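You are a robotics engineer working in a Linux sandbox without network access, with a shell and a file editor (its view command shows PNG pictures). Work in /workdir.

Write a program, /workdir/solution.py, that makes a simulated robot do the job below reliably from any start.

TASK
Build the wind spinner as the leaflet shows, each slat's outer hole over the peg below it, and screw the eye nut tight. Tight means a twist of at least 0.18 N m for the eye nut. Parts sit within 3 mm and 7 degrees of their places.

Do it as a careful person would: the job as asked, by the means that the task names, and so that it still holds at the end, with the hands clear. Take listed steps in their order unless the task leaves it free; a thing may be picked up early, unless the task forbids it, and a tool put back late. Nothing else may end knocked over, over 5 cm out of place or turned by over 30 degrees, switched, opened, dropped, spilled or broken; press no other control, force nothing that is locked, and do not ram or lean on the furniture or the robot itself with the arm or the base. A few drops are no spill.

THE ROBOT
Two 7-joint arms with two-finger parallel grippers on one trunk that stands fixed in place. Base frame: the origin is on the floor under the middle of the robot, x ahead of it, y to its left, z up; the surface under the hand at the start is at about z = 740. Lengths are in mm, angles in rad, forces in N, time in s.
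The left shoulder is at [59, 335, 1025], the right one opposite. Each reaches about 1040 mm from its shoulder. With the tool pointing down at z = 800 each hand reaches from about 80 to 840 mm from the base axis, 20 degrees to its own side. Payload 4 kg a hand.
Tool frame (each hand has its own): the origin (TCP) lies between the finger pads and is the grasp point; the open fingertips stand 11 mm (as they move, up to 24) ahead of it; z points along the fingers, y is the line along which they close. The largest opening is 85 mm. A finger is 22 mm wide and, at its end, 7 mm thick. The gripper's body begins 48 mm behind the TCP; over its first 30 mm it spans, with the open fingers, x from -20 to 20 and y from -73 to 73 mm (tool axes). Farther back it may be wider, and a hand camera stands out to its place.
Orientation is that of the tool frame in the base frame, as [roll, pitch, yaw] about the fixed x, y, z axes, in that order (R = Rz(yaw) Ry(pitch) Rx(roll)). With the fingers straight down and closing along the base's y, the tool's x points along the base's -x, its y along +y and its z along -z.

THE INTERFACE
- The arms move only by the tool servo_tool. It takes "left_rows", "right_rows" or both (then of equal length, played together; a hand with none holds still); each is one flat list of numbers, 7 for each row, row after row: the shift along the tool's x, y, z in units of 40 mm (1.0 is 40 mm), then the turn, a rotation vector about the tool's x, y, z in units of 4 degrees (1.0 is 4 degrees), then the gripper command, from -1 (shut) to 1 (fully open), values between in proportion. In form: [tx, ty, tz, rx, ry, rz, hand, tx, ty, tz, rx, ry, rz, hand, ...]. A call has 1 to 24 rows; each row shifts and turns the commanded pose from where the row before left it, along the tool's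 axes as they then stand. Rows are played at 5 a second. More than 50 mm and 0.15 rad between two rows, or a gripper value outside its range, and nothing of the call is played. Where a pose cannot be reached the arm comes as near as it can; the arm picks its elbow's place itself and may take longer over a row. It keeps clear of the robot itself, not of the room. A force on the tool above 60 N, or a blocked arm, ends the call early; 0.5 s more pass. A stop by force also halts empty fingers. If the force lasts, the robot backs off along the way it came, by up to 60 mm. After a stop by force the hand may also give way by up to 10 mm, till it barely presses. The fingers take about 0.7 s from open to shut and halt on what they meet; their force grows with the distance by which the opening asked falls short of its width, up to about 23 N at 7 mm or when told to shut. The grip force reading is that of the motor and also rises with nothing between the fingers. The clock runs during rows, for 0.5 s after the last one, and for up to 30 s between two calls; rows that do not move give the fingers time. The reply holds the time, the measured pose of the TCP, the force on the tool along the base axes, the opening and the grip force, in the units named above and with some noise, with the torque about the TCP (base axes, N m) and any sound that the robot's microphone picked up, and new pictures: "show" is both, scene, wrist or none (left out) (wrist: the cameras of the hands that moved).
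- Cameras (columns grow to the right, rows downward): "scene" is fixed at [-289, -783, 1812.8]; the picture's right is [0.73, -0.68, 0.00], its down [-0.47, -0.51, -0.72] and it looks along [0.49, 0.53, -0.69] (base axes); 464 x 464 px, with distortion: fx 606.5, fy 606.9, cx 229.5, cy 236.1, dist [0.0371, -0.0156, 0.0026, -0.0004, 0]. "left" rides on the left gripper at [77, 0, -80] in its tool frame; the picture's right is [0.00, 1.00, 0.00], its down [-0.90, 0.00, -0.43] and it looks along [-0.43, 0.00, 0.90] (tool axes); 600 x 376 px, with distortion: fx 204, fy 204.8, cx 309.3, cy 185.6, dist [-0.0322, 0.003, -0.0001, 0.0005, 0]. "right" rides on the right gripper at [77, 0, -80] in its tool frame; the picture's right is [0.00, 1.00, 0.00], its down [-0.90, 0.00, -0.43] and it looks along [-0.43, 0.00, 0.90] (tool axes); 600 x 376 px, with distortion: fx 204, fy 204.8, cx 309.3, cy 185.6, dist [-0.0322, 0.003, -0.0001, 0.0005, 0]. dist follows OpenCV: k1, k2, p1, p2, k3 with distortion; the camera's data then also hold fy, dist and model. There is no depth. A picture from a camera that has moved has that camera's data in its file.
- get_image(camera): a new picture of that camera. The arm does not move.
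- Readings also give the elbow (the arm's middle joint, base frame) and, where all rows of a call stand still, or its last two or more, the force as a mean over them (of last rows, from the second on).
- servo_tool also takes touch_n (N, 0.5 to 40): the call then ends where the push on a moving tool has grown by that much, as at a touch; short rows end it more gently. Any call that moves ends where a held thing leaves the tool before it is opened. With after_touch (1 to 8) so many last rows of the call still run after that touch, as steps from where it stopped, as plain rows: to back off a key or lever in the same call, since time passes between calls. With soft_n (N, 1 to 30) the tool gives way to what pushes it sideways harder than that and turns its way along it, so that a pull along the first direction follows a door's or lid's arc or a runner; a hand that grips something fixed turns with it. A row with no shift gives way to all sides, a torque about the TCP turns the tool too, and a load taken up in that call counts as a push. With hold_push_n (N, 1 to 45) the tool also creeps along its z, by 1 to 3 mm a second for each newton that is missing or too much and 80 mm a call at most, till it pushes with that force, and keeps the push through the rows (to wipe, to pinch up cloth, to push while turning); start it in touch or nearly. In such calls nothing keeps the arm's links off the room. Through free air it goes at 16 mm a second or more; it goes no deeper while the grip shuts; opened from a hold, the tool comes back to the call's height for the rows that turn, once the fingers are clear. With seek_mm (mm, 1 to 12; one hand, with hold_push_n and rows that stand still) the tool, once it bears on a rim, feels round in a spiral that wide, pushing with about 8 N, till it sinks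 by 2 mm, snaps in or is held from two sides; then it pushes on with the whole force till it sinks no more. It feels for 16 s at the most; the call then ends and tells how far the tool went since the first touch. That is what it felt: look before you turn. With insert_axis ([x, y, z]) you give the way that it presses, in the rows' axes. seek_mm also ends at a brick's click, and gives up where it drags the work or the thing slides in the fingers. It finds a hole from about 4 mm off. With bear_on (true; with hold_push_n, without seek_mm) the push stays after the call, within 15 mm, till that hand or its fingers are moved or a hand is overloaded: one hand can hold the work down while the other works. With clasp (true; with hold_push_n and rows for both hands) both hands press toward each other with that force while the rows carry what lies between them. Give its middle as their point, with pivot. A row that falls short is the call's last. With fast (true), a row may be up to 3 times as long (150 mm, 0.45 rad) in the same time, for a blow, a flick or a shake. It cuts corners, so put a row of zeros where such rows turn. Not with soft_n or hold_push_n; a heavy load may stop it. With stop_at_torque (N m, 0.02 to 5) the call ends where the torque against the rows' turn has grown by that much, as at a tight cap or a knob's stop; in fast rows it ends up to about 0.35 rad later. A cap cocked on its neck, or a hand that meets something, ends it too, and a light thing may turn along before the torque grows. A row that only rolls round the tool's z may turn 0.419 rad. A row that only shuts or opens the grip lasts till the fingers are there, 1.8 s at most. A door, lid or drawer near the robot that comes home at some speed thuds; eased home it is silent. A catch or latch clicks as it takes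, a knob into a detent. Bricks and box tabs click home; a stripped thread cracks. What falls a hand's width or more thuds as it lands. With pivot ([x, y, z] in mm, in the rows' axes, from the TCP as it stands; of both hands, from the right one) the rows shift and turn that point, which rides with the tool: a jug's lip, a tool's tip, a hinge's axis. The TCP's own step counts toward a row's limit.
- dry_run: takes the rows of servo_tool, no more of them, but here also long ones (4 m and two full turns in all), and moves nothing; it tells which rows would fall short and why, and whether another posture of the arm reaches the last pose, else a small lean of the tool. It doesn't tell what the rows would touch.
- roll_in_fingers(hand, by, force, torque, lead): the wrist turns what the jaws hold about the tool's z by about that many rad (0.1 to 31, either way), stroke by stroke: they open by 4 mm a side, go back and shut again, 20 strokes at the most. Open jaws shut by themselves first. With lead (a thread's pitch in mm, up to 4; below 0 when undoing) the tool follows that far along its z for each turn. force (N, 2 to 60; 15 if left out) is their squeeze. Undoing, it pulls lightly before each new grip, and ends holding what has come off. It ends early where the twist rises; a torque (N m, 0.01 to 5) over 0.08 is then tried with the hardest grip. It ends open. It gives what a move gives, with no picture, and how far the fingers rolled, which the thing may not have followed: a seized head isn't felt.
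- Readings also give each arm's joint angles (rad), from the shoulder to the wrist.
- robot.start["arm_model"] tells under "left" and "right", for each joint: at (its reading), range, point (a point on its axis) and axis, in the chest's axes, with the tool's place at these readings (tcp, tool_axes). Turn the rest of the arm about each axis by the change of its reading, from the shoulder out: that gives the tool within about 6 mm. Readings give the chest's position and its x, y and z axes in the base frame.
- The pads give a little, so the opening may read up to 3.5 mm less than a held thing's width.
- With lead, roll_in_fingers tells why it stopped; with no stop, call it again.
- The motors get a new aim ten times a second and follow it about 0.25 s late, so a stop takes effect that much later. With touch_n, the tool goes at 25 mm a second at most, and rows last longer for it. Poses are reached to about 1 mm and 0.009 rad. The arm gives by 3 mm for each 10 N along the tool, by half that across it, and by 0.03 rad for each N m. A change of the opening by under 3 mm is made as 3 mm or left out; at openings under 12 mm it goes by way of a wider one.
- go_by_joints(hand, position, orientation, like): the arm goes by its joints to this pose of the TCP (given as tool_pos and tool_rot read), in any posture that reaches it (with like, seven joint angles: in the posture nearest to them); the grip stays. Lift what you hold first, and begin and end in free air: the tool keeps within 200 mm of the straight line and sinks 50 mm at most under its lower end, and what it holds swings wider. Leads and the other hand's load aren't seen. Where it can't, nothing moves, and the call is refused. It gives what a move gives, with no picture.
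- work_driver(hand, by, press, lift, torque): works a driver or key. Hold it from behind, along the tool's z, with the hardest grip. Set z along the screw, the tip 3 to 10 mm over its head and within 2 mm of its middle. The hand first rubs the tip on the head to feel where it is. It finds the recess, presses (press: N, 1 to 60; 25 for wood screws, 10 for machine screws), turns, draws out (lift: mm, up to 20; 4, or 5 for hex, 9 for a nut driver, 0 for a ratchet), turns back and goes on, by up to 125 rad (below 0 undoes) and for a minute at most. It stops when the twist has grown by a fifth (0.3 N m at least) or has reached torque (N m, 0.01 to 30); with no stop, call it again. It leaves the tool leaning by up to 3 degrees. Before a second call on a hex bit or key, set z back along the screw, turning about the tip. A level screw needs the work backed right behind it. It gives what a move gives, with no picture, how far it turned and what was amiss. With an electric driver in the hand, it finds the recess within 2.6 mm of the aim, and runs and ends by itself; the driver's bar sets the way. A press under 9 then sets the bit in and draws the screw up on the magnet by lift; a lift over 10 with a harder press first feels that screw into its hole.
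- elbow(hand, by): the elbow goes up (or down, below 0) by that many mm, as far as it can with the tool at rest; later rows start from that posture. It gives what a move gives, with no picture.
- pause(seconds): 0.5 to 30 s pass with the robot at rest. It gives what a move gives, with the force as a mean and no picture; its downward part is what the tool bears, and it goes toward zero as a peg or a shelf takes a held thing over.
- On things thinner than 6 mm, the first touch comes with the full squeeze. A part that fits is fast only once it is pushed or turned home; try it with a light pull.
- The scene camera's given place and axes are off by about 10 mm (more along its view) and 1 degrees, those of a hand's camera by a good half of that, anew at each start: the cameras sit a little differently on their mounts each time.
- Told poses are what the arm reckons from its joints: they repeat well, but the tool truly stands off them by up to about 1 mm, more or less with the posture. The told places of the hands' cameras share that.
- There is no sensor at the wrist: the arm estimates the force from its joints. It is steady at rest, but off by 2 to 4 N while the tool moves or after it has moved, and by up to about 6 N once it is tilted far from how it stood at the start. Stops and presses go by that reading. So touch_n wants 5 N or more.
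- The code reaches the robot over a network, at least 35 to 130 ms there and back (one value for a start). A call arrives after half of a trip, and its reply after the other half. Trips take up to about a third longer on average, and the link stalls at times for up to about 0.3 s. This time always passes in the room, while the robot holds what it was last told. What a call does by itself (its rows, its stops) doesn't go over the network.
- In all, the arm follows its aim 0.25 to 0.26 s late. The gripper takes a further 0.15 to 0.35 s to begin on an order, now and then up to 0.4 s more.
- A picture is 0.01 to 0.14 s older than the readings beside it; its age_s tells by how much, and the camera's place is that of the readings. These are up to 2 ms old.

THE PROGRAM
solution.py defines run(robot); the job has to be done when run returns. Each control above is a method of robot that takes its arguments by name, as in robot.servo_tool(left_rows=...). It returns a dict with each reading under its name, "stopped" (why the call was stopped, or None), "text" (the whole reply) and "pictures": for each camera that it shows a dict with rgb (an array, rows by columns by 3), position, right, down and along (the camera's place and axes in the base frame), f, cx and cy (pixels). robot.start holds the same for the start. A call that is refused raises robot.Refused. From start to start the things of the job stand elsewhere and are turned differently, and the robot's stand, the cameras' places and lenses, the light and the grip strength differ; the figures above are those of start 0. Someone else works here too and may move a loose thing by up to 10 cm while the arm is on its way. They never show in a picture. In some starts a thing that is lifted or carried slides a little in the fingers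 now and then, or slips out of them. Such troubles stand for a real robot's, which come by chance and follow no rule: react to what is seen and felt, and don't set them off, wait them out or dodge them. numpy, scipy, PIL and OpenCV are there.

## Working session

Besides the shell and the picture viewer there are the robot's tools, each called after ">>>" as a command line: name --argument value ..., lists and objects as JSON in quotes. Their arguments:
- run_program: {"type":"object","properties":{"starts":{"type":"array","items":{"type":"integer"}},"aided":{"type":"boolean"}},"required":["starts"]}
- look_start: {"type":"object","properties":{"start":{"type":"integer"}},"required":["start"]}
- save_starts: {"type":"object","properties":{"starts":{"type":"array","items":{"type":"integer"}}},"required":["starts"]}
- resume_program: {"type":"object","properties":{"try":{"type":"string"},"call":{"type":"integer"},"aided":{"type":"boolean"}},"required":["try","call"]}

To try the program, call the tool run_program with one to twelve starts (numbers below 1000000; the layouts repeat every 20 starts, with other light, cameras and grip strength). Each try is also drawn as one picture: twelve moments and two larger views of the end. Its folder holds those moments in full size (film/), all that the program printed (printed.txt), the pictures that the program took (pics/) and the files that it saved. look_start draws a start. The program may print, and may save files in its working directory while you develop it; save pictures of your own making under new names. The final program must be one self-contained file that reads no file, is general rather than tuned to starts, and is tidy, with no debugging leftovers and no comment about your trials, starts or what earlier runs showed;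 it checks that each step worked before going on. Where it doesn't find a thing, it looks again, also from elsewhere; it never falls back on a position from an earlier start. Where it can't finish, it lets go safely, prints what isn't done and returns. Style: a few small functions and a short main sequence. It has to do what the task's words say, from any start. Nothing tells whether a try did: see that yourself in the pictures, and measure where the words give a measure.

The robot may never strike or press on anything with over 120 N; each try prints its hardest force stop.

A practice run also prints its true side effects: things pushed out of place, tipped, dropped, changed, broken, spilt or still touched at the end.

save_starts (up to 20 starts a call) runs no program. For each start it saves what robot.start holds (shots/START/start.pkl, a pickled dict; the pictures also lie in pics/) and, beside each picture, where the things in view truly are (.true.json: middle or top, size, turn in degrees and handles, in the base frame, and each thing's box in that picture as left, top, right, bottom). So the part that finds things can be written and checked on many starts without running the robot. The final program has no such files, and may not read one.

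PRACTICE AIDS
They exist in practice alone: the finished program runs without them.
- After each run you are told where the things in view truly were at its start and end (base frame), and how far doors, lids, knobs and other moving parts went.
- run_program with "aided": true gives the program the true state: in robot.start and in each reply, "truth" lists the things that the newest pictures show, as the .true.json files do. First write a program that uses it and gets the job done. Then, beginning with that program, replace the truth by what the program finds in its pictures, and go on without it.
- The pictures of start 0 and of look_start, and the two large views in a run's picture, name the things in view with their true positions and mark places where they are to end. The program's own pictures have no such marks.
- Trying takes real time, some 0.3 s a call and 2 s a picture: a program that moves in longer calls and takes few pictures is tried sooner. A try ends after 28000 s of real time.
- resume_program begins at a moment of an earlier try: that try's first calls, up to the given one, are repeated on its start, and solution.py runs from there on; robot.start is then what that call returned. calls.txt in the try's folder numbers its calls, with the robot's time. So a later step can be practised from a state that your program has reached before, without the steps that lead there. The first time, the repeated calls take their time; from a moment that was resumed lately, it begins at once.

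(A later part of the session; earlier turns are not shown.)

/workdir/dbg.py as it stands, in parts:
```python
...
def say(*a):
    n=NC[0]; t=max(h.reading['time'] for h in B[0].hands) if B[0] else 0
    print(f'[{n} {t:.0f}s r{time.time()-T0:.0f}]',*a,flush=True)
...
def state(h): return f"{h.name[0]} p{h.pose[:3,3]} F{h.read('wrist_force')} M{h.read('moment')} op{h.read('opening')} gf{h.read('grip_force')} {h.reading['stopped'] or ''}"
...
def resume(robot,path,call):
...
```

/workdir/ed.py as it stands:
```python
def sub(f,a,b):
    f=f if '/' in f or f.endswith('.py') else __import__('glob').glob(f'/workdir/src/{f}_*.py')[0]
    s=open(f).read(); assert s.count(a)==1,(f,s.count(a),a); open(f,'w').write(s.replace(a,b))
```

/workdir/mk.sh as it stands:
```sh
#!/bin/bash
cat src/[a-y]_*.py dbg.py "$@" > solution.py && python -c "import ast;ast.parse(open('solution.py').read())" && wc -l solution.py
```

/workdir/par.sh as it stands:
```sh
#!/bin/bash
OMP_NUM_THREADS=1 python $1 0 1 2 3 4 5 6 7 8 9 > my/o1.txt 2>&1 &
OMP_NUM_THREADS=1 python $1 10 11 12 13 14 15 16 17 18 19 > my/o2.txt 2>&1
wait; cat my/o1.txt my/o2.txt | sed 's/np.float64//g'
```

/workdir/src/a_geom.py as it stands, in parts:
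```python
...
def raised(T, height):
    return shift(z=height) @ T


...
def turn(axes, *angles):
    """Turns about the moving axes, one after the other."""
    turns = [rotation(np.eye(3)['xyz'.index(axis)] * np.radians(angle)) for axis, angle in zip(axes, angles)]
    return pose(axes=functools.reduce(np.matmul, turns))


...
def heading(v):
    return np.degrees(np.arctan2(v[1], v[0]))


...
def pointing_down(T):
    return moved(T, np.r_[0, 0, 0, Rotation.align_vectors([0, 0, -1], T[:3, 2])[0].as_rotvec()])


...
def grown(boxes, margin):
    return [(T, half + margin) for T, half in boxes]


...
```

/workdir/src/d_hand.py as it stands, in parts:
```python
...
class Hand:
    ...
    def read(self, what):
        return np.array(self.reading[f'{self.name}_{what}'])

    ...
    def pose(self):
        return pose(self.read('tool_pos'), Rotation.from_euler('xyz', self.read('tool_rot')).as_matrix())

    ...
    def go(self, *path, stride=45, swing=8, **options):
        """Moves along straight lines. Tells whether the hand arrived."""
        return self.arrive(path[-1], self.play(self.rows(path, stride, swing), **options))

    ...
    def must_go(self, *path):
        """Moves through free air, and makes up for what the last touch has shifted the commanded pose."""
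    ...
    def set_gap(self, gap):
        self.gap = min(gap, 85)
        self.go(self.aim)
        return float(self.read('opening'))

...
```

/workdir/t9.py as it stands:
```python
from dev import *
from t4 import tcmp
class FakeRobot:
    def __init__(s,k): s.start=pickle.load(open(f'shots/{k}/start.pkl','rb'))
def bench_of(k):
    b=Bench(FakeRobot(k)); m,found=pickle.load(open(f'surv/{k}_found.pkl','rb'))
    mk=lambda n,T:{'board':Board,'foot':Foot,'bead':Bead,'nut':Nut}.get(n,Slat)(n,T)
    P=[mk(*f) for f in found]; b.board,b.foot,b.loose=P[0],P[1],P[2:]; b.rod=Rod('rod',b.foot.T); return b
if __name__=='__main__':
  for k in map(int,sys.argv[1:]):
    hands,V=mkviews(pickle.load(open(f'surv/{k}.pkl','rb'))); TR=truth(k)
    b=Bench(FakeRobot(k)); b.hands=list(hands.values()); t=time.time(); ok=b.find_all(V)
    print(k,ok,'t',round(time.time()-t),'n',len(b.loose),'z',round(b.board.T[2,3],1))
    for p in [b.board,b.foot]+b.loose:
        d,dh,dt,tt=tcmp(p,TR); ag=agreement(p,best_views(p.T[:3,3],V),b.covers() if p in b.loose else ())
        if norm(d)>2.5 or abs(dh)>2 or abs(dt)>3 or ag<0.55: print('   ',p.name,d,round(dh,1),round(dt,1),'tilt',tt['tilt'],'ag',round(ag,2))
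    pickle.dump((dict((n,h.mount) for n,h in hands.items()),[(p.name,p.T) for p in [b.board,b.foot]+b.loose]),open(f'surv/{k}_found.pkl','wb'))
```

```bash
cd /workdir && cut -c1-900 runs/026_start0/printed.txt | head -48
```

```text
[420 903s r55] touch (0, 0) -3.241882000617693 r p[387.2 -35.2 970.3] F[-0.6 -2.2  0. ] M[ 0.   -0.2   0.04] op6.8 gf22.6 stopped in row 6 (right hand): the force on the tool changed by as much as was asked; the commanded pose now lies on the row's line, as far along as the tool got
[421 908s r94] turn -3.74 r p[387.2 -34.9 969.8] F[-6.   1.   1.7] M[-0.28 -0.73 -0.17] op6.8 gf23.0  -1.559
[427 922s r159] turn -2.65 r p[387.1 -34.8 970.9] F[-5.4  0.9  7.4] M[-0.31 -0.6   0.  ] op6.8 gf23.1  -1.869
[433 934s r213] turn -2.65 r p[387.1 -34.8 970.9] F[-3.6 -1.9  5.5] M[ 0.04 -0.38  0.  ] op6.8 gf22.8  -1.965
[439 947s r266] turn -3.05 r p[386.9 -34.4 970.5] F[-4.5 -0.1  7.6] M[-0.18 -0.45  0.01] op6.8 gf22.8  -1.976
[445 959s r321] turn -2.65 r p[386.9 -34.3 970.9] F[-4.3  1.4  6.4] M[-0.41 -0.43  0.04] op6.8 gf22.7  -2.004
[451 972s r373] turn -2.85 r p[387.2 -34.7 970.7] F[-1.7  3.   5.6] M[-0.39 -0.08  0.05] op6.8 gf22.5  -2.03
[457 985s r433] turn -2.94 r p[387.2 -34.3 970.6] F[-4.6  0.8  3.4] M[-0.15 -0.56  0.04] op6.8 gf22.2  -2.056
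[463 998s r487] turn -2.54 r p[387.3 -33.9 971. ] F[-4.8  1.   7.6] M[-0.19 -0.52 -0.01] op6.8 gf22.5  -2.063
[469 1012s r552] turn -2.64 r p[387.3 -34.3 970.9] F[-3.8  1.1  6.7] M[-0.25 -0.54 -0.08] op6.8 gf22.5  -2.089
[475 1024s r608] turn -2.64 r p[387.  -34.2 970.9] F[-1.   0.6  5.4] M[-0.07 -0.07  0.06] op6.8 gf23.8  -2.121
[{'name': 'spinner rod', 'centre': [387.0, -35.0, 845.0], 'size': [80.0, 80.0, 179.0], 'yaw': 85.0, 'tilt': 0, 'foot_top_z': [755.0, 935.0]}, {'name': 'eye nut', 'centre': [387.0, -35.0, 948.0], 'size': [36.0, 24.0, 44.0], 'yaw': -48.0, 'tilt': 0, 'foot_top_z': [926.0, 970.0]}]
[481 1033s r638] end r p[388.4 -37.4 963.3] F[-0.2  3.8  1.6] M[-0.36 -0.45 -0.01] op6.8 gf22.8 
```

```bash
cd /workdir && cut -c1-210 runs/026_start0/trace.txt | sed -n '1,26p;62,100p'
```

```text
419 901.1 servo r n1  p[387.7 -34.3 976.8] r[-179.7    0.1  131.9] F[-1.9 -1.3  0.1] M[ 0.19 -0.39  0.07] op6.8 gf22.4 q[ 0.25  0.48 -0.72  1.59  0.33  1.2   1.26] 
420 903.0 servo r n6 {'touch_n': 7} p[387.2 -35.2 970.3] r[-179.8    0.2  131.8] F[-0.6 -2.2  0. ] M[ 0.   -0.2   0.04] op6.8 gf22.6 q[ 0.25  0.48 -0.72  1.61  0.34  1.18  1.25] stopped in row 6 (right hand): t
   not arrived: miss [ 0.08  1.25 -4.76  0.19  0.01 -0.15]
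421 907.9 servo r n22 {'stop_at_torque': 0.25} p[387.2 -34.9 969.8] r[-180.     0.2  -48.1] F[-6.   1.   1.7] M[-0.28 -0.73 -0.17] op6.8 gf23.0 q[ 0.74  0.38  0.02  1.63 -0.01  1.13 -1.56] 
422 908.7 servo r n1  p[387.4 -35.  969.8] r[179.9   0.3 -48.1] F[-5.7  2.  -1.3] M[-0.21 -0.7  -0.17] op6.8 gf22.8 q[ 0.74  0.38  0.02  1.63 -0.01  1.13 -1.56] 
423 910.2 servo r n1  p[388.3 -35.5 969.9] r[179.9   0.3 -48.1] F[-4.2  1.2 -1. ] M[-0.28 -0.75 -0.14] op46.5 gf0.1 q[ 0.74  0.38  0.02  1.63 -0.01  1.13 -1.55] 
424 913.3 servo r n8  p[387.9 -35.7 970.5] r[179.8  -0.3 131.8] F[-1.6  0.3  1. ] M[ 0.   -0.34 -0.02] op46.5 gf0.1 q[-0.03  0.87 -1.49  1.61  0.87  1.48  0.78] 
425 914.0 servo r n1  p[387.  -35.2 971.4] r[179.9  -0.2 132.1] F[-1.4 -0.3  1. ] M[-0.01 -0.36 -0.04] op46.5 gf0.1 q[-0.03  0.87 -1.49  1.61  0.87  1.48  0.79] 
426 915.4 servo r n1  p[387.  -35.2 971.3] r[179.9  -0.3 132.1] F[-1.5 -0.3  1. ] M[-0.02 -0.35 -0.05] op6.8 gf22.4 q[-0.03  0.87 -1.49  1.61  0.87  1.48  0.79] 
427 921.5 servo r n22 {'stop_at_torque': 0.25} p[387.1 -34.8 970.9] r[-179.9    0.   -47.9] F[-5.4  0.9  7.4] M[-0.31 -0.6   0.  ] op6.8 gf23.1 q[ 0.26  0.47 -0.7   1.62  0.33  1.17 -1.87] 
   not arrived: miss [ 0.49 -1.3  -3.79 -0.06  0.07 -0.18]
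428 922.3 servo r n1  p[387.  -34.8 971. ] r[-179.9    0.   -48. ] F[-3.7  1.3  1.2] M[-0.27 -0.64 -0.01] op6.8 gf22.7 q[ 0.26  0.47 -0.7   1.62  0.33  1.17 -1.87] 
429 923.6 servo r n1  p[387.3 -35.2 970.9] r[-179.9    0.   -48. ] F[-3.2  0.9  1.1] M[-0.23 -0.62 -0.1 ] op46.5 gf0.0 q[ 0.26  0.47 -0.7   1.62  0.33  1.17 -1.87] 
430 926.9 servo r n8  p[387.1 -34.8 971.2] r[179.8  -0.2 132.2] F[-4.2  1.8  1.5] M[-0.34 -0.63  0.04] op46.5 gf0.1 q[-0.02  0.97 -1.63  1.61  0.97  1.59  0.7 ] 
431 927.6 servo r n1  p[387.2 -34.9 971.3] r[179.8  -0.2 131.9] F[-4.2  1.9  1.5] M[-0.35 -0.64  0.05] op46.5 gf0.0 q[-0.02  0.97 -1.62  1.61  0.97  1.59  0.69] 
432 929.2 servo r n1  p[387.  -35.  971.4] r[179.9  -0.2 131.9] F[-4.7  1.6  1.6] M[-0.43 -0.59  0.09] op6.8 gf23.3 q[-0.02  0.97 -1.62  1.61  0.97  1.59  0.69] 
433 934.2 servo r n22 {'stop_at_torque': 0.25} p[387.1 -34.8 970.9] r[-179.9   -0.1  -48.1] F[-3.6 -1.9  5.5] M[ 0.04 -0.38  0.  ] op6.8 gf22.8 q[ 0.17  0.53 -0.87  1.61  0.43  1.2  -1.97] 
   not arrived: miss [ 0.49 -1.3  -4.29  0.02  0.14  0.05]
434 935.0 servo r n1  p[387.3 -35.  971. ] r[-179.9    0.   -48.1] F[-4.   0.4 -0.6] M[ 0.09 -0.44  0.03] op6.8 gf23.0 q[ 0.17  0.53 -0.87  1.61  0.42  1.2  -1.96] 
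435 936.3 servo r n1  p[387.3 -34.9 971. ] r[-179.9    0.   -48.2] F[-2.7  0.3 -0.8] M[-0.09 -0.51  0.  ] op46.5 gf0.0 q[ 0.17  0.53 -0.87  1.61  0.42  1.2  -1.96] 
436 939.6 servo r n8  p[387.6 -34.9 971.2] r[179.8  -0.3 132. ] F[-2.1  0.6 -0.1] M[-0.08 -0.4   0.04] op46.5 gf0.1 q[-0.02  0.99 -1.65  1.61  0.99  1.61  0.68] 
437 940.3 servo r n1  p[387.5 -35.  971. ] r[179.9  -0.2 131.8] F[-2.   0.7  0. ] M[-0.09 -0.36  0.04] op46.5 gf0.1 q[-0.02  0.99 -1.65  1.61  0.99  1.61  0.68] 
438 941.7 servo r n1  p[387.3 -35.2 971.1] r[179.9  -0.2 131.8] F[-2.3 -0.3  0.3] M[-0.07 -0.23  0.05] op6.8 gf22.4 q[-0.02  0.99 -1.65  1.61  0.99  1.61  0.68] 
439 946.6 servo r n22 {'stop_at_torque': 0.25} p[386.9 -34.4 970.5] r[-179.9   -0.1  -47.9] F[-4.5 -0.1  7.6] M[-0.18 -0.45  0.01] op6.8 gf22.8 q[ 0.15  0.53 -0.89  1.61  0.44  1.21 -1.98] 
   not arrived: miss [ 0.69 -1.7  -4.39  0.02  0.14 -0.18]
440 947.4 servo r n1  p[387.1 -34.5 970.5] r[-179.9    0.   -47.9] F[-4.   1.8  1. ] M[-0.12 -0.45  0.01] op6.8 gf22.5 q[ 0.15  0.53 -0.89  1.61  0.44  1.21 -1.98] 
469 1012.0 servo r n22 {'stop_at_torque': 0.25} p[387.3 -34.3 970.9] r[-179.8    0.1  -47.8] F[-3.8  1.1  6.7] M[-0.25 -0.54 -0.08] op6.8 gf22.5 q[ 0.07  0.62 -1.09  1.61  0.57  1.26 -2.09] 
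   not arrived: miss [ 0.29 -1.8  -7.29 -0.22  0.08 -0.29]
470 1012.8 servo r n1  p[387.2 -35.  970.8] r[-179.8    0.2  -47.8] F[-2.9  3.3  0.9] M[-0.14 -0.57 -0.08] op6.8 gf22.9 q[ 0.05  0.62 -1.11  1.61  0.58  1.27 -2.1 ] 
   not arrived: miss [ 0.39 -1.1  -4.19 -0.31 -0.   -0.29]
471 1013.9 servo r n1  p[387.3 -34.9 970.8] r[179.7   0.2 -47.8] F[-2.6  2.   0.7] M[-0.36 -0.57 -0.1 ] op46.5 gf0.1 q[ 0.06  0.63 -1.1   1.6   0.58  1.28 -2.1 ] 
   not arrived: miss [ 0.29 -1.2  -4.19  0.09 -0.35 -0.29]
472 1017.2 servo r n8  p[387.5 -35.  971.4] r[179.9  -0.3 132.2] F[-2.5  0.   0. ] M[-0.07 -0.51 -0.02] op46.5 gf0.1 q[ 0.01  1.11 -1.8   1.61  1.1   1.76  0.59] 
473 1018.0 servo r n1  p[387.8 -35.2 971.3] r[-180.    -0.3  131.9] F[-2.4  0.5  0.1] M[-0.13 -0.52  0.  ] op46.5 gf0.0 q[ 0.01  1.11 -1.8   1.61  1.1   1.76  0.59] 
   not arrived: miss [-0.21 -0.9  -4.69 -0.23 -0.17  0.03]
474 1019.5 servo r n1  p[387.8 -35.1 971.4] r[-180.    -0.3  131.9] F[-2.3  0.7  0.4] M[-0.13 -0.52 -0.01] op6.8 gf22.7 q[ 0.01  1.11 -1.8   1.6   1.1   1.76  0.59] 
   not arrived: miss [-0.21 -1.   -4.79 -0.23 -0.17  0.03]
475 1024.5 servo r n22 {'stop_at_torque': 0.25} p[387.  -34.2 970.9] r[-179.9    0.3  -47.7] F[-1.   0.6  5.4] M[-0.07 -0.07  0.06] op6.8 gf23.8 q[ 0.04  0.65 -1.15  1.61  0.6   1.29 -2.12] 
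   not arrived: miss [ 0.59 -1.9  -7.79 -0.27 -0.12 -0.35]
476 1025.2 servo r n1  p[387.  -34.3 970.9] r[-179.6    0.2  -48. ] F[-2.2  2.2 13.8] M[0.09 0.08 0.07] op6.8 gf23.3 q[ 0.04  0.64 -1.14  1.61  0.6   1.28 -2.13] 
   not arrived: miss [ 0.59 -1.8  -4.79 -0.38  0.17 -0.06]
477 1027.0 servo r n1  p[387.  -34.3 970.9] r[-179.7    0.2  -48. ] F[-0.4 -0.4  0.9] M[-0.04 -0.06  0.05] op46.5 gf0.1 q[ 0.04  0.64 -1.14  1.61  0.6   1.28 -2.12] 
   not arrived: miss [ 0.59 -1.8  -4.79 -0.34  0.12 -0.12]
478 1030.3 servo r n8  p[387.9 -37.5 963.4] r[180.   -0.1 132. ] F[-2.9  1.5  0.7] M[-0.27 -0.53 -0.01] op46.5 gf0.0 q[ 0.01  1.14 -1.81  1.62  1.12  1.76  0.57] 
479 1031.1 servo r n1  p[387.8 -37.4 963.2] r[-180.     0.   131.8] F[-2.8  1.6  0.8] M[-0.26 -0.52 -0.02] op46.5 gf0.0 q[ 0.01  1.14 -1.81  1.62  1.12  1.76  0.57] 
480 1032.6 servo r n1  p[388.4 -37.4 963.3] r[179.9   0.2 131.7] F[-0.2  3.9  1.6] M[-0.42 -0.47  0.  ] op6.8 gf23.1 q[ 0.01  1.14 -1.81  1.62  1.12  1.76  0.57] 
481 1033.3 servo r n1  p[388.4 -37.4 963.3] r[179.9   0.1 131.7] F[-0.2  3.8  1.6] M[-0.36 -0.45 -0.01] op6.8 gf22.8 q[ 0.01  1.14 -1.81  1.62  1.12  1.76  0.57] 
```

```bash
cd /workdir && cat > x_res.py <<'E'
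def tr(h):
    return [(t['name'],t['yaw'],t['centre']) for t in h.reading.get('truth',[]) if 'nut' in t['name'] or 'rod' in t['name'] or 'bead' in t['name']]
def _run(robot):
    b=resume(robot,'/workdir/runs/026_start0',481); h=b.hands[1]
    h.aim=h.pose; h.set_gap(46); T=pointing_down(h.pose); T[:3,3]=[387.1,-35.0,966.5]
    h.must_go(T); h.set_gap(0); h.go(raised(h.aim,-8)); say(state(h))
    for k in range(40):
        if k and k%15==0:
            h.go(raised(h.aim,8)); h.set_gap(46); h.must_go(h.aim@turn('z',-90),h.aim@turn('z',-180)); h.set_gap(0);h.go(raised(h.aim,-8))
        h.go(h.aim@turn('z',12),show='wrist'); say(k,round(heading(h.pose[:,0]),1),state(h),tr(h))
        if abs(h.read('moment')[2])>0.7: break
    print(h.reading['text'])
E
./mk.sh x_res.py
```

```text
1521 solution.py
```

>>> resume_program --try "026_start0" --call 481 --aided true

```text
start 0: the program ran to its end; ended at 1097 s after 56 calls; force stops 0; side effects: spinner eye is still touched; picture: runs/027_start0/film.png
truly, at the start (base frame, mm): spinner rod middle [387.0, -35.0, 845.0], turned 86.0 degrees; blue slat middle [309.0, 307.0, 765.0], turned 113.0 degrees; green slat middle [266.0, -340.0, 765.0], turned 90.0 degrees; yellow slat middle [326.0, 170.0, 765.0], turned -90.0 degrees; orange slat middle [449.0, -449.0, 765.0], turned -10.0 degrees; red slat middle [386.0, 180.0, 765.0], turned 90.0 degrees; red slat middle [326.0, -340.0, 765.0], turned -90.0 degrees; orange slat middle [270.0, 174.0, 765.0], turned 81.0 degrees; yellow slat middle [506.0, -330.0, 765.0], turned 90.0 degrees; green slat middle [493.0, 251.0, 765.0], turned -48.0 degrees; blue slat middle [386.0, -320.0, 765.0], turned -90.0 degrees; pine bead middle [506.0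, 120.0, 764.0], turned -90.0 degrees; eye nut middle [300.0, 26.0, 764.0], turned 140.0 degrees; wind spinner leaflet middle [648.0, -80.0, 873.0], turned -90.0 degrees; grey work board middle [386.0, -80.0, 747.0], turned -90.0 degrees
truly, at the end (base frame, mm): spinner rod middle [387.0, -34.0, 845.0], turned 37.0 degrees; blue slat middle [387.0, -34.0, 904.0], turned 38.0 degrees; green slat middle [386.0, -34.0, 891.0], turned -162.0 degrees; yellow slat middle [386.0, -34.0, 813.0], turned 77.0 degrees; orange slat middle [387.0, -34.0, 865.0], turned 157.0 degrees; red slat middle [387.0, -34.0, 839.0], turned 118.0 degrees; red slat middle [387.0, -34.0, 852.0], turned -43.0 degrees; orange slat middle [387.0, -34.0, 826.0], turned -82.0 degrees; yellow slat middle [386.0, -34.0, 878.0], turned -2.0 degrees; green slat middle [387.0, -35.0, 800.0], turned -123.0 degrees; blue slat middle [387.0, -34.0, 787.0], turned 38.0 degrees; pine bead middle [387.0, -34.0, 916.0], turned -30.0 degrees; eye nut middle [387.0, -34.0, 947.0], turned -166.0 degrees; grey work board middle [386.0, -80.0, 747.0], turned -90.0 degrees; wind spinner leaflet middle [648.0, -80.0, 873.0], turned -90.0 degrees; scrap tray middle [408.0, 810.0, 752.0], turned -90.0 degrees
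 p[386.5 -35.2 962.9] F[-1.6 -2.  16.2] M[-0.26 -0.11  0.2 ] op7.1 gf23.0  [('spinner rod', 84.0, [386.0, -35.0, 845.0]), ('pine bead', 17.0, [386.0, -34.0, 916.0]), ('eye nut', -71.0, [386.0, -35.0, 947.0])]
[530 1090s r858] 32 96.3 r p[386.4 -35.1 962.8] F[-2.8 -1.6 16.4] M[-0.16 -0.41  0.21] op7.1 gf23.3  [('pine bead', 17.0, [386.0, -34.0, 916.0]), ('eye nut', -83.0, [386.0, -35.0, 947.0])]
[531 1091s r861] 33 84.3 r p[386.2 -35.2 962.7] F[-3.4 -1.2 14.8] M[-0.15 -0.57  0.35] op7.1 gf22.6  [('pine bead', 17.0, [386.0, -34.0, 916.0]), ('eye nut', -95.0, [386.0, -34.0, 947.0])]
[532 1092s r863] 34 72.5 r p[385.2 -34.8 962.4] F[-3.3 -0.8 13.3] M[-0.23 -0.35  0.33] op7.1 gf22.8  [('pine bead', 15.0, [386.0, -34.0, 916.0]), ('eye nut', -107.0, [386.0, -34.0, 947.0])]
[533 1093s r866] 35 60.9 r p[385.3 -34.3 962.3] F[-5.5  0.3 14.2] M[-0.06 -0.62  0.39] op7.1 gf22.8  [('pine bead', 12.0, [386.0, -33.0, 916.0]), ('eye nut', -118.0, [386.0, -33.0, 947.0])]
[534 1094s r868] 36 48.4 r p[385.9 -33.6 961.6] F[-1.3  1.3 14.2] M[-0.21 -0.19  0.34] op7.1 gf23.3  [('pine bead', 0.0, [386.0, -33.0, 916.0]), ('eye nut', -130.0, [386.0, -33.0, 947.0])]
[535 1095s r870] 37 36.6 r p[385.6 -33.8 960.8] F[-3.4  2.8 11.4] M[-0.19 -0.34  0.4 ] op7.1 gf22.8  [('pine bead', -9.0, [386.0, -33.0, 916.0]), ('eye nut', -142.0, [386.0, -34.0, 947.0])]
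[536 1096s r873] 38 24.6 r p[385.5 -33.7 960.8] F[-4.2  0.2 14.6] M[-0.18 -0.22  0.35] op7.1 gf22.5  [('pine bead', -19.0, [386.0, -33.0, 916.0]), ('eye nut', -154.0, [386.0, -34.0, 947.0])]
[537 1097s r875] 39 12.5 r p[386.  -34.2 960.8] F[-1.3  1.7 13.7] M[-0.34 -0.12  0.28] op7.1 gf23.0  [('pine bead', -30.0, [387.0, -34.0, 916.0]), ('eye nut', -166.0, [387.0, -34.0, 947.0])]
time: 1097.0
left_tool_pos: [379.9, 519.7, 1060.1]
left_tool_rot: [3.142, 0.0, -1.051]
left_wrist_force: [0.2, -0.2, 0.6]
left_moment: [0.18, 0.15, -0.04]
left_opening: 84.9
left_grip_force: 0.1
left_joint angles: [-0.529, 0.157, 0.012, 1.641, -0.002, 1.344, 1.592]
left_elbow: [114.2, 368.0, 1440.0]
right_tool_pos: [386.0, -34.2, 960.8]
right_tool_rot: [3.142, -0.007, 0.218]
right_wrist_force: [-1.3, 1.7, 13.7]
right_moment: [-0.34, -0.12, 0.28]
right_opening: 7.1
right_grip_force: 23.0
right_joint angles: [-0.01, 0.799, -1.377, 1.632, 0.803, 1.386, -1.25]
right_elbow: [357.1, -344.1, 1323.0]
right joints allow a turn about the tool's z of: [2.443, -4.712]
chest position: [-0.2, 0.1, 1025.0]
chest axes: [[1.0, 0.0, 0.0002], [0.0, 1.0, 0.0], [-0.0002, 0.0, 1.0]]
```

```bash
cd /workdir && cut -c1-260 runs/027_start0/printed.txt | sed 's/spinner //; s/pine //; s/eye //' | head -48
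```

```text
[485 1038s r598] r p[387.2 -34.8 966.5] F[-2.1  1.5 16.8] M[-0.38 -0.7   0.1 ] op6.8 gf23.2 
[486 1039s r606] 0 119.7 r p[387.3 -34.7 966.3] F[-2.7  0.  15.9] M[-0.48 -0.5   0.18] op6.8 gf23.1  [('rod', 84.0, [387.0, -35.0, 845.0]), ('bead', 18.0, [387.0, -34.0, 916.0]), ('nut', -60.0, [387.0, -35.0, 948.0])]
[487 1040s r614] 1 108.0 r p[387.1 -34.4 965.7] F[-3.9 -1.9 15.1] M[-0.11 -0.64  0.18] op6.8 gf23.2  [('bead', 18.0, [387.0, -34.0, 916.0]), ('nut', -72.0, [387.0, -35.0, 948.0])]
[488 1041s r622] 2 95.9 r p[387.1 -34.4 965.6] F[-1.9 -0.8 13.6] M[ 0.   -0.58  0.21] op6.8 gf22.9  [('bead', 18.0, [387.0, -34.0, 916.0]), ('nut', -84.0, [387.0, -35.0, 948.0])]
[489 1042s r630] 3 83.7 r p[387.1 -34.5 965.5] F[-0.6  0.8 12.6] M[-0.22 -0.37  0.14] op6.8 gf23.1  [('bead', 18.0, [387.0, -34.0, 916.0]), ('nut', -96.0, [387.0, -35.0, 948.0])]
[490 1042s r638] 4 72.1 r p[387.1 -34.4 965.4] F[-0.5  0.6 14. ] M[-0.33 -0.3   0.01] op6.8 gf22.6  [('rod', 84.0, [387.0, -35.0, 845.0]), ('bead', 18.0, [387.0, -34.0, 916.0]), ('nut', -108.0, [387.0, -35.0, 948.0])]
[491 1044s r647] 5 60.0 r p[387.2 -34.4 965.2] F[ 0.4 -0.6 14.9] M[-0.21 -0.15  0.09] op6.8 gf22.3  [('bead', 18.0, [387.0, -34.0, 916.0]), ('nut', -120.0, [387.0, -35.0, 948.0])]
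[492 1044s r655] 6 47.8 r p[387.3 -34.6 965.2] F[-1.4  0.1 14.2] M[ 0.   -0.41  0.05] op6.8 gf23.3  [('bead', 18.0, [387.0, -34.0, 916.0]), ('nut', -132.0, [387.0, -35.0, 948.0])]
[493 1045s r663] 7 35.7 r p[387.2 -34.7 965.1] F[-1.3  0.1 13.5] M[-0.14 -0.54  0.14] op6.8 gf22.8  [('bead', 18.0, [387.0, -34.0, 916.0]), ('nut', -144.0, [387.0, -35.0, 947.0])]
[494 1046s r671] 8 23.8 r p[387.3 -34.6 965. ] F[-3.3  0.8 12.7] M[-0.21 -0.74  0.04] op6.8 gf22.4  [('bead', 18.0, [387.0, -34.0, 916.0]), ('nut', -156.0, [387.0, -35.0, 947.0])]
[495 1047s r679] 9 11.8 r p[387.3 -34.6 964.9] F[-3.2  1.3 12.1] M[-0.35 -0.76 -0.03] op6.8 gf23.0  [('bead', 18.0, [387.0, -34.0, 916.0]), ('nut', -168.0, [387.0, -35.0, 947.0])]
[496 1048s r686] 10 -0.3 r p[387.3 -34.6 964.8] F[-1.3 -0.4 12.3] M[-0.06 -0.51 -0.07] op6.8 gf22.7  [('rod', 84.0, [387.0, -35.0, 845.0]), ('bead', 18.0, [387.0, -34.0, 916.0]), ('nut', 180.0, [387.0, -35.0, 947.0])]
[497 1049s r694] 11 -12.3 r p[387.3 -34.7 964.7] F[-0.4 -1.3 10.9] M[-0.03 -0.36  0.02] op6.8 gf22.9  [('rod', 84.0, [387.0, -35.0, 845.0]), ('bead', 18.0, [387.0, -34.0, 916.0]), ('nut', 168.0, [387.0, -35.0, 947.0])]
[498 1050s r702] 12 -24.1 r p[387.3 -34.7 964.4] F[-0.5 -1.7 13.2] M[-0.11 -0.45 -0.05] op6.8 gf22.8  [('rod', 84.0, [387.0, -35.0, 845.0]), ('bead', 18.0, [387.0, -34.0, 916.0]), ('nut', 156.0, [387.0, -35.0, 947.0])]
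[499 1051s r710] 13 -36.4 r p[387.3 -34.7 964.3] F[-1.3 -0.1 13.2] M[-0.07 -0.5   0.05] op6.8 gf22.8  [('rod', 84.0, [387.0, -35.0, 845.0]), ('bead', 18.0, [387.0, -34.0, 916.0]), ('nut', 144.0, [387.0, -35.0, 947.0])]
[500 1052s r718] 14 -48.0 r p[387.3 -34.7 964.2] F[-2.5  1.5 12.6] M[-0.39 -0.49  0.11] op6.8 gf23.0  [('bead', 18.0, [387.0, -34.0, 916.0]), ('nut', 132.0, [387.0, -35.0, 947.0])]
[507 1064s r752] 15 120.2 r p[386.  -34.9 964.4] F[-3.3 -3.3 16.8] M[-0.06 -0.42  0.19] op6.8 gf22.8  [('rod', 85.0, [386.0, -35.0, 845.0]), ('bead', 18.0, [386.0, -34.0, 916.0]), ('nut', 120.0, [386.0, -35.0, 947.0])]
[508 1065s r761] 16 108.2 r p[385.9 -34.8 964.3] F[-4.2 -3.6 16.7] M[-0.07 -0.44  0.08] op6.8 gf22.9  [('rod', 85.0, [386.0, -35.0, 845.0]), ('bead', 18.0, [386.0, -34.0, 916.0]), ('nut', 108.0, [386.0, -35.0, 947.0])]
[509 1066s r769] 17 95.9 r p[386.  -34.8 964.1] F[-3.1 -2.7 17.7] M[-0.24 -0.28  0.13] op6.8 gf22.9  [('bead', 18.0, [386.0, -34.0, 916.0]), ('nut', 96.0, [386.0, -35.0, 947.0])]
[510 1067s r777] 18 84.2 r p[386.  -34.8 964. ] F[-4.1 -1.8 16.6] M[-0.1  -0.48  0.11] op6.8 gf22.6  [('bead', 18.0, [386.0, -34.0, 916.0]), ('nut', 84.0, [386.0, -35.0, 947.0])]
[511 1068s r785] 19 72.3 r p[386.1 -34.8 963.7] F[-4.  -1.2 14. ] M[-0.3  -0.49  0.  ] op6.8 gf22.6  [('rod', 85.0, [386.0, -35.0, 845.0]), ('bead', 18.0, [386.0, -34.0, 916.0]), ('nut', 72.0, [386.0, -35.0, 947.0])]
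[512 1068s r793] 20 60.1 r p[386.1 -34.7 963.6] F[-3.3 -0.3 13.3] M[-0.65 -0.51  0.  ] op6.8 gf22.5  [('bead', 18.0, [386.0, -34.0, 916.0]), ('nut', 60.0, [386.0, -35.0, 947.0])]
[513 1070s r801] 21 48.3 r p[386.  -34.6 963.5] F[-5.  -1.3 13. ] M[-0.37 -0.63 -0.01] op6.8 gf22.6  [('bead', 18.0, [386.0, -34.0, 916.0]), ('nut', 48.0, [386.0, -34.0, 947.0])]
[514 1070s r809] 22 36.2 r p[385.9 -34.6 963.4] F[-7.2 -2.4 14.5] M[-0.1  -0.88  0.05] op6.8 gf22.8  [('bead', 18.0, [386.0, -34.0, 916.0]), ('nut', 36.0, [386.0, -34.0, 947.0])]
[515 1071s r817] 23 24.2 r p[385.9 -34.6 963.3] F[-5.8 -0.4 16.6] M[-0.29 -0.53  0.09] op6.8 gf23.0  [('bead', 18.0, [386.0, -34.0, 916.0]), ('nut', 24.0, [386.0, -34.0, 947.0])]
[516 1072s r825] 24 12.0 r p[385.8 -34.6 963.2] F[-5.6 -2.2 16.3] M[-0.1  -0.65  0.06] op6.8 gf22.6  [('bead', 18.0, [386.0, -34.0, 916.0]), ('nut', 12.0, [386.0, -34.0, 947.0])]
[517 1073s r830] 25 0.4 r p[385.8 -34.6 963.2] F[-6.3 -0.5 14.8] M[-0.34 -0.56  0.05] op6.8 gf22.9  [('rod', 85.0, [386.0, -35.0, 845.0]), ('bead', 18.0, [386.0, -34.0, 916.0]), ('nut', 1.0, [386.0, -34.0, 947.0])]
[518 1074s r833] 26 -11.7 r p[385.8 -34.5 963.1] F[-7.4 -1.7 15.2] M[-0.3  -0.55  0.04] op6.8 gf22.9  [('rod', 85.0, [386.0, -34.0, 845.0]), ('bead', 18.0, [386.0, -34.0, 916.0]), ('nut', -11.0, [386.0, -34.0, 947.0])]
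[519 1075s r836] 27 -23.8 r p[385.8 -34.4 963.1] F[-6.1 -2.5 15.9] M[-0.09 -0.42  0.15] op6.8 gf22.5  [('rod', 85.0, [386.0, -34.0, 845.0]), ('bead', 18.0, [386.0, -34.0, 916.0]), ('nut', -24.0, [386.0, -34.0, 947.0])]
[520 1076s r839] 28 -35.6 r p[385.8 -34.3 963. ] F[-4.9 -2.8 13.9] M[ 0.03 -0.32  0.25] op7.1 gf22.4  [('rod', 85.0, [386.0, -34.0, 845.0]), ('bead', 18.0, [386.0, -34.0, 916.0]), ('nut', -35.0, [386.0, -34.0, 947.0])]
[521 1077s r842] 29 -47.7 r p[385.9 -34.2 963. ] F[-5.2 -1.9 13.8] M[-0.05 -0.42  0.19] op7.1 gf22.7  [('bead', 17.0, [386.0, -34.0, 916.0]), ('nut', -47.0, [386.0, -34.0, 947.0])]
[528 1088s r853] 30 120.1 r p[386.6 -35.2 962.9] F[-1.8 -2.6 16.8] M[-0.15 -0.29  0.11] op7.1 gf22.9  [('rod', 84.0, [386.0, -35.0, 845.0]), ('bead', 17.0, [386.0, -34.0, 916.0]), ('nut', -59.0, [386.0, -35.0, 947.0])]
[529 1089s r856] 31 108.3 r p[386.5 -35.2 962.9] F[-1.6 -2.  16.2] M[-0.26 -0.11  0.2 ] op7.1 gf23.0  [('rod', 84.0, [386.0, -35.0, 845.0]), ('bead', 17.0, [386.0, -34.0, 916.0]), ('nut', -71.0, [386.0, -35.0, 947.0])]
[530 1090s r858] 32 96.3 r p[386.4 -35.1 962.8] F[-2.8 -1.6 16.4] M[-0.16 -0.41  0.21] op7.1 gf23.3  [('bead', 17.0, [386.0, -34.0, 916.0]), ('nut', -83.0, [386.0, -35.0, 947.0])]
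[531 1091s r861] 33 84.3 r p[386.2 -35.2 962.7] F[-3.4 -1.2 14.8] M[-0.15 -0.57  0.35] op7.1 gf22.6  [('bead', 17.0, [386.0, -34.0, 916.0]), ('nut', -95.0, [386.0, -34.0, 947.0])]
[532 1092s r863] 34 72.5 r p[385.2 -34.8 962.4] F[-3.3 -0.8 13.3] M[-0.23 -0.35  0.33] op7.1 gf22.8  [('bead', 15.0, [386.0, -34.0, 916.0]), ('nut', -107.0, [386.0, -34.0, 947.0])]
[533 1093s r866] 35 60.9 r p[385.3 -34.3 962.3] F[-5.5  0.3 14.2] M[-0.06 -0.62  0.39] op7.1 gf22.8  [('bead', 12.0, [386.0, -33.0, 916.0]), ('nut', -118.0, [386.0, -33.0, 947.0])]
[534 1094s r868] 36 48.4 r p[385.9 -33.6 961.6] F[-1.3  1.3 14.2] M[-0.21 -0.19  0.34] op7.1 gf23.3  [('bead', 0.0, [386.0, -33.0, 916.0]), ('nut', -130.0, [386.0, -33.0, 947.0])]
[535 1095s r870] 37 36.6 r p[385.6 -33.8 960.8] F[-3.4  2.8 11.4] M[-0.19 -0.34  0.4 ] op7.1 gf22.8  [('bead', -9.0, [386.0, -33.0, 916.0]), ('nut', -142.0, [386.0, -34.0, 947.0])]
[536 1096s r873] 38 24.6 r p[385.5 -33.7 960.8] F[-4.2  0.2 14.6] M[-0.18 -0.22  0.35] op7.1 gf22.5  [('bead', -19.0, [386.0, -33.0, 916.0]), ('nut', -154.0, [386.0, -34.0, 947.0])]
[537 1097s r875] 39 12.5 r p[386.  -34.2 960.8] F[-1.3  1.7 13.7] M[-0.34 -0.12  0.28] op7.1 gf23.0  [('bead', -30.0, [387.0, -34.0, 916.0]), ('nut', -166.0, [387.0, -34.0, 947.0])]
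time: 1097.0
left_tool_pos: [379.9, 519.7, 1060.1]
left_tool_rot: [3.142, 0.0, -1.051]
left_wrist_force: [0.2, -0.2, 0.6]
left_moment: [0.18, 0.15, -0.04]
left_opening: 84.9
left_grip_force: 0.1
```

```bash
cd /workdir && cat > x_res.py <<'E'
def tr(h):
    return [(t['name'][-4:],t['yaw']) for t in h.reading.get('truth',[]) if 'nut' in t['name'] or 'bead' in t['name']]
def _run(robot):
    b=resume(robot,'/workdir/runs/026_start0',481); h=b.hands[1]
    h.aim=h.pose; h.go(raised(h.aim,8)); h.set_gap(46); h.must_go(raised(h.aim,2)@turn('z',-90),raised(h.aim,2)@turn('z',-180)); T=pointing_down(h.pose); T[:3,3]=[386.8,-34.3,963]
    h.must_go(T); h.set_gap(0); say(state(h)); h.go(raised(h.aim,-22),stride=5); say(state(h))
    for k in range(15):
        h.go(h.aim@turn('z',12),show='wrist'); say(k,round(heading(h.pose[:,0]),1),state(h),tr(h))
    print(h.reading['text'][-300:])
E
./mk.sh x_res.py
```

```text
1518 solution.py
```

>>> resume_program --try "027_start0" --call 537 --aided true

```text
start 0: the program ran to its end; ended at 1123 s after 22 calls; force stops 0; side effects: spinner eye is still touched; picture: runs/028_start0/film.png
truly, at the start (base frame, mm): spinner rod middle [387.0, -35.0, 845.0], turned 86.0 degrees; blue slat middle [309.0, 307.0, 765.0], turned 113.0 degrees; green slat middle [266.0, -340.0, 765.0], turned 90.0 degrees; yellow slat middle [326.0, 170.0, 765.0], turned -90.0 degrees; orange slat middle [449.0, -449.0, 765.0], turned -10.0 degrees; red slat middle [386.0, 180.0, 765.0], turned 90.0 degrees; red slat middle [326.0, -340.0, 765.0], turned -90.0 degrees; orange slat middle [270.0, 174.0, 765.0], turned 81.0 degrees; yellow slat middle [506.0, -330.0, 765.0], turned 90.0 degrees; green slat middle [493.0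, 251.0, 765.0], turned -48.0 degrees; blue slat middle [386.0, -320.0, 765.0], turned -90.0 degrees; pine bead middle [506.0, 120.0, 764.0], turned -90.0 degrees; eye nut middle [300.0, 26.0, 764.0], turned 140.0 degrees; wind spinner leaflet middle [648.0, -80.0, 873.0], turned -90.0 degrees; grey work board middle [386.0, -80.0, 747.0], turned -90.0 degrees
truly, at the end (base frame, mm): spinner rod middle [389.0, -29.0, 845.0], turned -127.0 degrees; blue slat middle [389.0, -29.0, 904.0], turned -127.0 degrees; green slat middle [389.0, -29.0, 891.0], turned 34.0 degrees; yellow slat middle [389.0, -29.0, 813.0], turned -87.0 degrees; orange slat middle [389.0, -29.0, 865.0], turned -7.0 degrees; red slat middle [389.0, -30.0, 839.0], turned -47.0 degrees; red slat middle [389.0, -29.0, 852.0], turned 153.0 degrees; orange slat middle [389.0, -29.0, 826.0], turned 113.0 degrees; yellow slat middle [389.0, -29.0, 878.0], turned -166.0 degrees; green slat middle [389.0, -29.0, 800.0], turned 72.0 degrees; blue slat middle [389.0, -29.0, 787.0], turned -127.0 degrees; pine bead middle [389.0, -30.0, 916.0], turned 165.0 degrees; eye nut middle [389.0, -29.0, 947.0], turned 15.0 degrees; grey work board middle [386.0, -80.0, 747.0], turned -90.0 degrees; wind spinner leaflet middle [648.0, -80.0, 873.0], turned -90.0 degrees; scrap tray middle [408.0, 810.0, 752.0], turned -90.0 degrees
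  -34.6 962.3] F[-0.7 -1.5  1.8] M[-0.2  -0.2   0.05] op6.8 gf22.9 
[488 1109s r334] r p[387.  -34.8 960.8] F[-2.2 -8.7 40.9] M[-0.31 -0.04  0.18] op6.8 gf22.8 
[489 1110s r337] 0 -179.0 r p[384.1 -32.3 960.9] F[-7.8 -6.4 40.8] M[-0.04 -0.06  0.55] op7.1 gf22.9  [('bead', -39.0), (' nut', -178.0)]
[490 1111s r340] 1 169.0 r p[385.7 -30.2 960.7] F[-1.7 -0.2 37.5] M[-0.21 -0.06  0.63] op7.1 gf23.0  [('bead', -47.0), (' nut', 170.0)]
[491 1112s r344] 2 157.2 r p[385.5 -30.1 960.7] F[-2.8 -0.1 39.4] M[-0.37 -0.23  0.66] op7.8 gf23.0  [('bead', -53.0), (' nut', 159.0)]
[492 1113s r347] 3 145.1 r p[386.  -29.8 960.7] F[-2.4  0.5 39.6] M[-0.44  0.    0.69] op7.8 gf23.2  [('bead', -64.0), (' nut', 147.0)]
[493 1114s r350] 4 133.0 r p[386.4 -30.  960.7] F[-1.3  0.1 40. ] M[-0.45 -0.11  0.56] op7.8 gf22.3  [('bead', -76.0), (' nut', 135.0)]
[494 1114s r352] 5 120.9 r p[386.5 -30.  960.7] F[-6.  -0.5 39.2] M[-0.46 -0.6   0.51] op7.8 gf23.0  [('bead', -88.0), (' nut', 123.0)]
[495 1116s r355] 6 109.0 r p[386.9 -29.8 960.7] F[-3.1  1.1 39.9] M[-0.53 -0.31  0.63] op7.8 gf23.0  [('bead', -99.0), (' nut', 111.0)]
[496 1116s r358] 7 97.2 r p[386.8 -30.  960.7] F[-2.5 -0.6 39.3] M[-0.39 -0.15  0.69] op7.8 gf22.3  [('bead', -111.0), (' nut', 100.0)]
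[497 1117s r361] 8 85.1 r p[386.9 -30.  960.7] F[-1.8 -0.6 40.5] M[-0.4  -0.16  0.73] op7.8 gf23.3  [('bead', -123.0), (' nut', 88.0)]
[498 1118s r365] 9 73.2 r p[387.3 -29.4 960.8] F[-2.9 -1.8 38.1] M[-0.2  -0.25  0.73] op7.8 gf22.7  [('bead', -134.0), (' nut', 76.0)]
[499 1119s r368] 10 61.0 r p[387.4 -29.3 960.8] F[-2.6  0.3 36.8] M[-0.31 -0.35  0.68] op8.1 gf22.4  [('bead', -146.0), (' nut', 64.0)]
[500 1120s r371] 11 49.1 r p[387.7 -29.2 960.9] F[-4.   0.4 39. ] M[-0.36 -0.54  0.7 ] op8.1 gf22.7  [('bead', -158.0), (' nut', 52.0)]
[501 1121s r374] 12 37.2 r p[387.6 -29.5 960.9] F[-1.5 -1.  39.6] M[-0.34 -0.1   0.7 ] op7.8 gf22.7  [('bead', -170.0), (' nut', 40.0)]
[502 1122s r378] 13 25.0 r p[387.6 -28.9 960.9] F[-4.5 -0.3 38.8] M[-0.27 -0.41  0.52] op7.8 gf23.1  [('bead', 177.0), (' nut', 28.0)]
[503 1123s r381] 14 12.9 r p[388.1 -29.5 961. ] F[ 0.4 -1.5 39.3] M[-0.4   0.02  0.52] op7.8 gf23.0  [('bead', 165.0), (' nut', 15.0)]
ht_grip_force: 23.0
right_joint angles: [0.061, 0.653, -1.129, 1.628, 0.628, 1.25, -1.087]
right_elbow: [311.0, -323.0, 1363.0]
right joints allow a turn about the tool's z of: [3.665, -4.712]
chest position: [-0.5, -0.0, 1024.7]
chest axes: [[1.0, 0.0, 0.0005], [0.0, 1.0, 0.0], [-0.0005, 0.0, 1.0]]
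```

```bash
cd /workdir && cut -c1-200 runs/028_start0/printed.txt | head -12
```

```text
[487 1107s r330] r p[387.  -34.6 962.3] F[-0.7 -1.5  1.8] M[-0.2  -0.2   0.05] op6.8 gf22.9 
[488 1109s r334] r p[387.  -34.8 960.8] F[-2.2 -8.7 40.9] M[-0.31 -0.04  0.18] op6.8 gf22.8 
[489 1110s r337] 0 -179.0 r p[384.1 -32.3 960.9] F[-7.8 -6.4 40.8] M[-0.04 -0.06  0.55] op7.1 gf22.9  [('bead', -39.0), (' nut', -178.0)]
[490 1111s r340] 1 169.0 r p[385.7 -30.2 960.7] F[-1.7 -0.2 37.5] M[-0.21 -0.06  0.63] op7.1 gf23.0  [('bead', -47.0), (' nut', 170.0)]
[491 1112s r344] 2 157.2 r p[385.5 -30.1 960.7] F[-2.8 -0.1 39.4] M[-0.37 -0.23  0.66] op7.8 gf23.0  [('bead', -53.0), (' nut', 159.0)]
[492 1113s r347] 3 145.1 r p[386.  -29.8 960.7] F[-2.4  0.5 39.6] M[-0.44  0.    0.69] op7.8 gf23.2  [('bead', -64.0), (' nut', 147.0)]
[493 1114s r350] 4 133.0 r p[386.4 -30.  960.7] F[-1.3  0.1 40. ] M[-0.45 -0.11  0.56] op7.8 gf22.3  [('bead', -76.0), (' nut', 135.0)]
[494 1114s r352] 5 120.9 r p[386.5 -30.  960.7] F[-6.  -0.5 39.2] M[-0.46 -0.6   0.51] op7.8 gf23.0  [('bead', -88.0), (' nut', 123.0)]
[495 1116s r355] 6 109.0 r p[386.9 -29.8 960.7] F[-3.1  1.1 39.9] M[-0.53 -0.31  0.63] op7.8 gf23.0  [('bead', -99.0), (' nut', 111.0)]
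[496 1116s r358] 7 97.2 r p[386.8 -30.  960.7] F[-2.5 -0.6 39.3] M[-0.39 -0.15  0.69] op7.8 gf22.3  [('bead', -111.0), (' nut', 100.0)]
[497 1117s r361] 8 85.1 r p[386.9 -30.  960.7] F[-1.8 -0.6 40.5] M[-0.4  -0.16  0.73] op7.8 gf23.3  [('bead', -123.0), (' nut', 88.0)]
[498 1118s r365] 9 73.2 r p[387.3 -29.4 960.8] F[-2.9 -1.8 38.1] M[-0.2  -0.25  0.73] op7.8 gf22.7  [('bead', -134.0), (' nut', 76.0)]
```

```bash
cd /workdir && python - <<'E'
from ed import sub
sub('b',"ways = [(0, -4, 0), (0, -4, 30), (0, -4, -30), (0, -1, 0), (0, 2, 0), (12, -1, 0), (-12, -1, 0)]","ways = [(0, -4, 0), (0, -4, 30), (0, -4, -30), (0, -1, 0), (0, 1, 0), (0, 3, 0), (12, -1, 0), (-12, -1, 0)]")
sub('f',"*grown(others, 2)]","*grown(others, [1.5, 1.5, 0.5])]")
E
./par.sh t10.py | grep -v "<nut.*to \[.*r[0-9.]*> *n.0 *t"
```

```text
0: bR30 gL30 yL30 
      early <nut t104 l r4.6 w24 tip[-0. -8.  4.] z[-0.  -0.9  0.3] sp16 -> w6 tip[ 0.  0. 23.] z[-0.  0. -1.] to [ 468. -200.] r5.4> oL30 rL30 rR20 oR20 yR20 gR30 bL20 bL0 nR0  t 7
1: bR30 gR30 yR30 oL30 rR30 rL30 oR20 yL0 gL0 
      <blue t0 l r4.4 w80 tip[0. 0. 2.] z[ 0. -0. -1.] sp5 to [435. 209.] r4.0> bL0 bL0 
2: 
      <blue t0 r r4.2 w80 tip[0. 0. 2.] z[ 0. -0. -1.] sp5 to [ 485. -148.] r3.1> bR30 gR30 yL30 oL30 rR30 rL30 oR30 yR20 gL0 
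      <blue t157 l r4.4 w80 tip[ 0.  3. 10.] z[0.  0.6 0.8] sp5 -> w28 tip[20. -0.  8.] z[ 0.5 -0.  -0.9] to [ 445. -228.] r5.3> bR0 bL0 
3: bL30 gL30 
      <yellow t0 l r5.6 w28 tip[0. 0. 2.] z[ 0.  0. -1.] sp16 to [425. 352.] r5.4> yL30 oL30 
      <red t0 l r5.9 w28 tip[70. -0.  8.] z[ 0.5 -0.  -0.9] sp16 to [385. 352.] r5.0> rL20 rL30 oL20 yR20 gL0 bL0 bL0 
4: bL30 
      early <nut t107 l r4.9 w24 tip[-0. -8.  4.] z[-0.  -0.9  0.3] sp16 -> w6 tip[ 0.  0. 23.] z[-0.  0. -1.] to [ 436. -231.] r5.5> gL30 yL30 oL30 rR20 rL20 oR20 yR20 gR20 bR0 bL0 nR0  t 4
5: bR30 gR30(6) 
      early <nut t106 l r4.8 w24 tip[-0. -8. -1.] z[-0.  -1.  -0.3] sp16 -> w6 tip[ 0.  0. 28.] z[ 0.4 -0.  -0.9] to [ 446. -200.] r5.3> yR30 oR30 rL20 rR30 oL30 
      <yellow t0 l r5.7 w6 tip[-23.  -8.  16.] z[-0. -0. -1.] sp16 to [446. 200.] r5.4> yL0 gL0 bL0 bL0 nR0  t 5
6: bR30 gR30 yR30 oR30 
      early <nut t105 r r4.9 w24 tip[-0. -8. -1.] z[-0.  -1.  -0.3] sp16 -> w6 tip[ 0.  0. 28.] z[ 0.4 -0.  -0.9] to [566. 201.] r5.3> rR20 rL30 oL20(10) yL0 gL0 
      <blue t0 l r5.7 w28 tip[20.  0.  6.] z[ 0.   0.2 -1. ] sp16 to [446. 201.] r5.4> bL0 bL0 nL0  t 4
7: bR30 gR30 yL30(10) oL30 rL30 rR30 
      <orange t0 r r5.5 w28 tip[20. -0.  6.] z[-0.  0. -1.] sp16 to [ 436. -220.] r5.5> oR20 yR0 gL0 bL0 bL0 
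8: bR30 gL30 yR30(10) oL30 
      early <nut t106 l r4.6 w24 tip[-0. -8.  4.] z[-0.  -0.9  0.3] sp16 -> w6 tip[ 0.  0. 23.] z[-0.  0. -1.] to [ 507. -211.] r5.4> rL20 rR30 oL30 yL0 gL0 bL0 bL0 nR0  t 4
9: bL30(10) gR30 yR30 oL30 rL30 rR20 oR30 yL0 gL0 bR0 bL0 
10: bL30 gR30 yR30 oR30 rR30 rL20 
      early <nut t107 l r4.9 w24 tip[-0. -8.  3.] z[-0. -1. -0.] sp16 -> w6 tip[ 0.  0. 23.] z[-0.  0. -1.] to [ 435. -209.] r5.4> oL30 yL0 gL0 
      <blue t0 l r4.6 w80 tip[0. 0. 2.] z[ 0.  0. -1.] sp5 to [435. 231.] r4.1> bL0 bL0 nR0  t 8
11: bL30 gL30 yL30 oL30 rL20 
      early <nut t104 l r5.1 w24 tip[-0. -8. -1.] z[-0.  -1.  -0.3] sp16 -> w6 tip[ 0.  0. 28.] z[ 0.4 -0.  -0.9] to [ 383. -303.] r5.5> rR30 oR30 yR20 gL0 bR0 bL0 nR0  t 4
12: bL30 
      <green t0 l r4.8 w28 tip[0. 0. 2.] z[-0.  0. -1.] sp16 to [361.  65.] r4.5> gL30 yL30 
      <orange t0 l r5.9 w28 tip[-45.   0.   2.] z[-0.  0. -1.] sp16 to [362. 225.] r5.5> oL30 rL30 rR30(6) oR30 yR0 gR0 bR0 bL0 
13: bL30 gL30 yL30 
      early <red t0 l r5.6 w28 tip[0. 0. 2.] z[-0.  0. -1.] sp16 to [426. 301.] r5.3> oL30 rL30 rR30 oR30 yR20 gR30 bR0 bL0 
14: bR30 gL30 yL30 oL30 rL30 rR30 oR30 yR20 gR20 bL0 bL0 
15: bR30 gR30 yL30 oR30 rR30 rL30 oL20 yR0 gL0 bL0 bL0 
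16: bR30 gL30 yR30 oL30 
      early <nut t105 l r4.8 w24 tip[-0. -6.  2.] z[-0.  -0.8  0.6] sp16 -> w6 tip[ 0.  0. 23.] z[-0.  0. -1.] to [ 486. -211.] r5.4> rL20 rR30 oL20 
      <yellow t35 l r6.0 w28 tip[-45.   0.   6.] z[-0.   0.2 -1. ] sp16 to [445. 269.] r5.6> yL20 gR0 
      <blue t18 l r5.8 w28 tip[20. -0.  8.] z[ 0.5 -0.  -0.9] sp16 to [445. 269.] r5.0> bL20 bL0 nR0  t 10
17: bR30 gR30 yL30 oL30 rL30 rR30 oR20 yR20 gL0 bL0 bL0 
18: bR30 gL30 yL30 oR30 rL30 rR30 oR30 yR20 gR20 bL0 bL0 
19: bR30 gR30 yL30 oL30 rR30 rL20 oR30 yR0 
      <green t32 l r5.8 w28 tip[0. 0. 6.] z[-0.   0.2 -1. ] sp16 to [437. 230.] r5.4> gL0 bL0 bL0 
```

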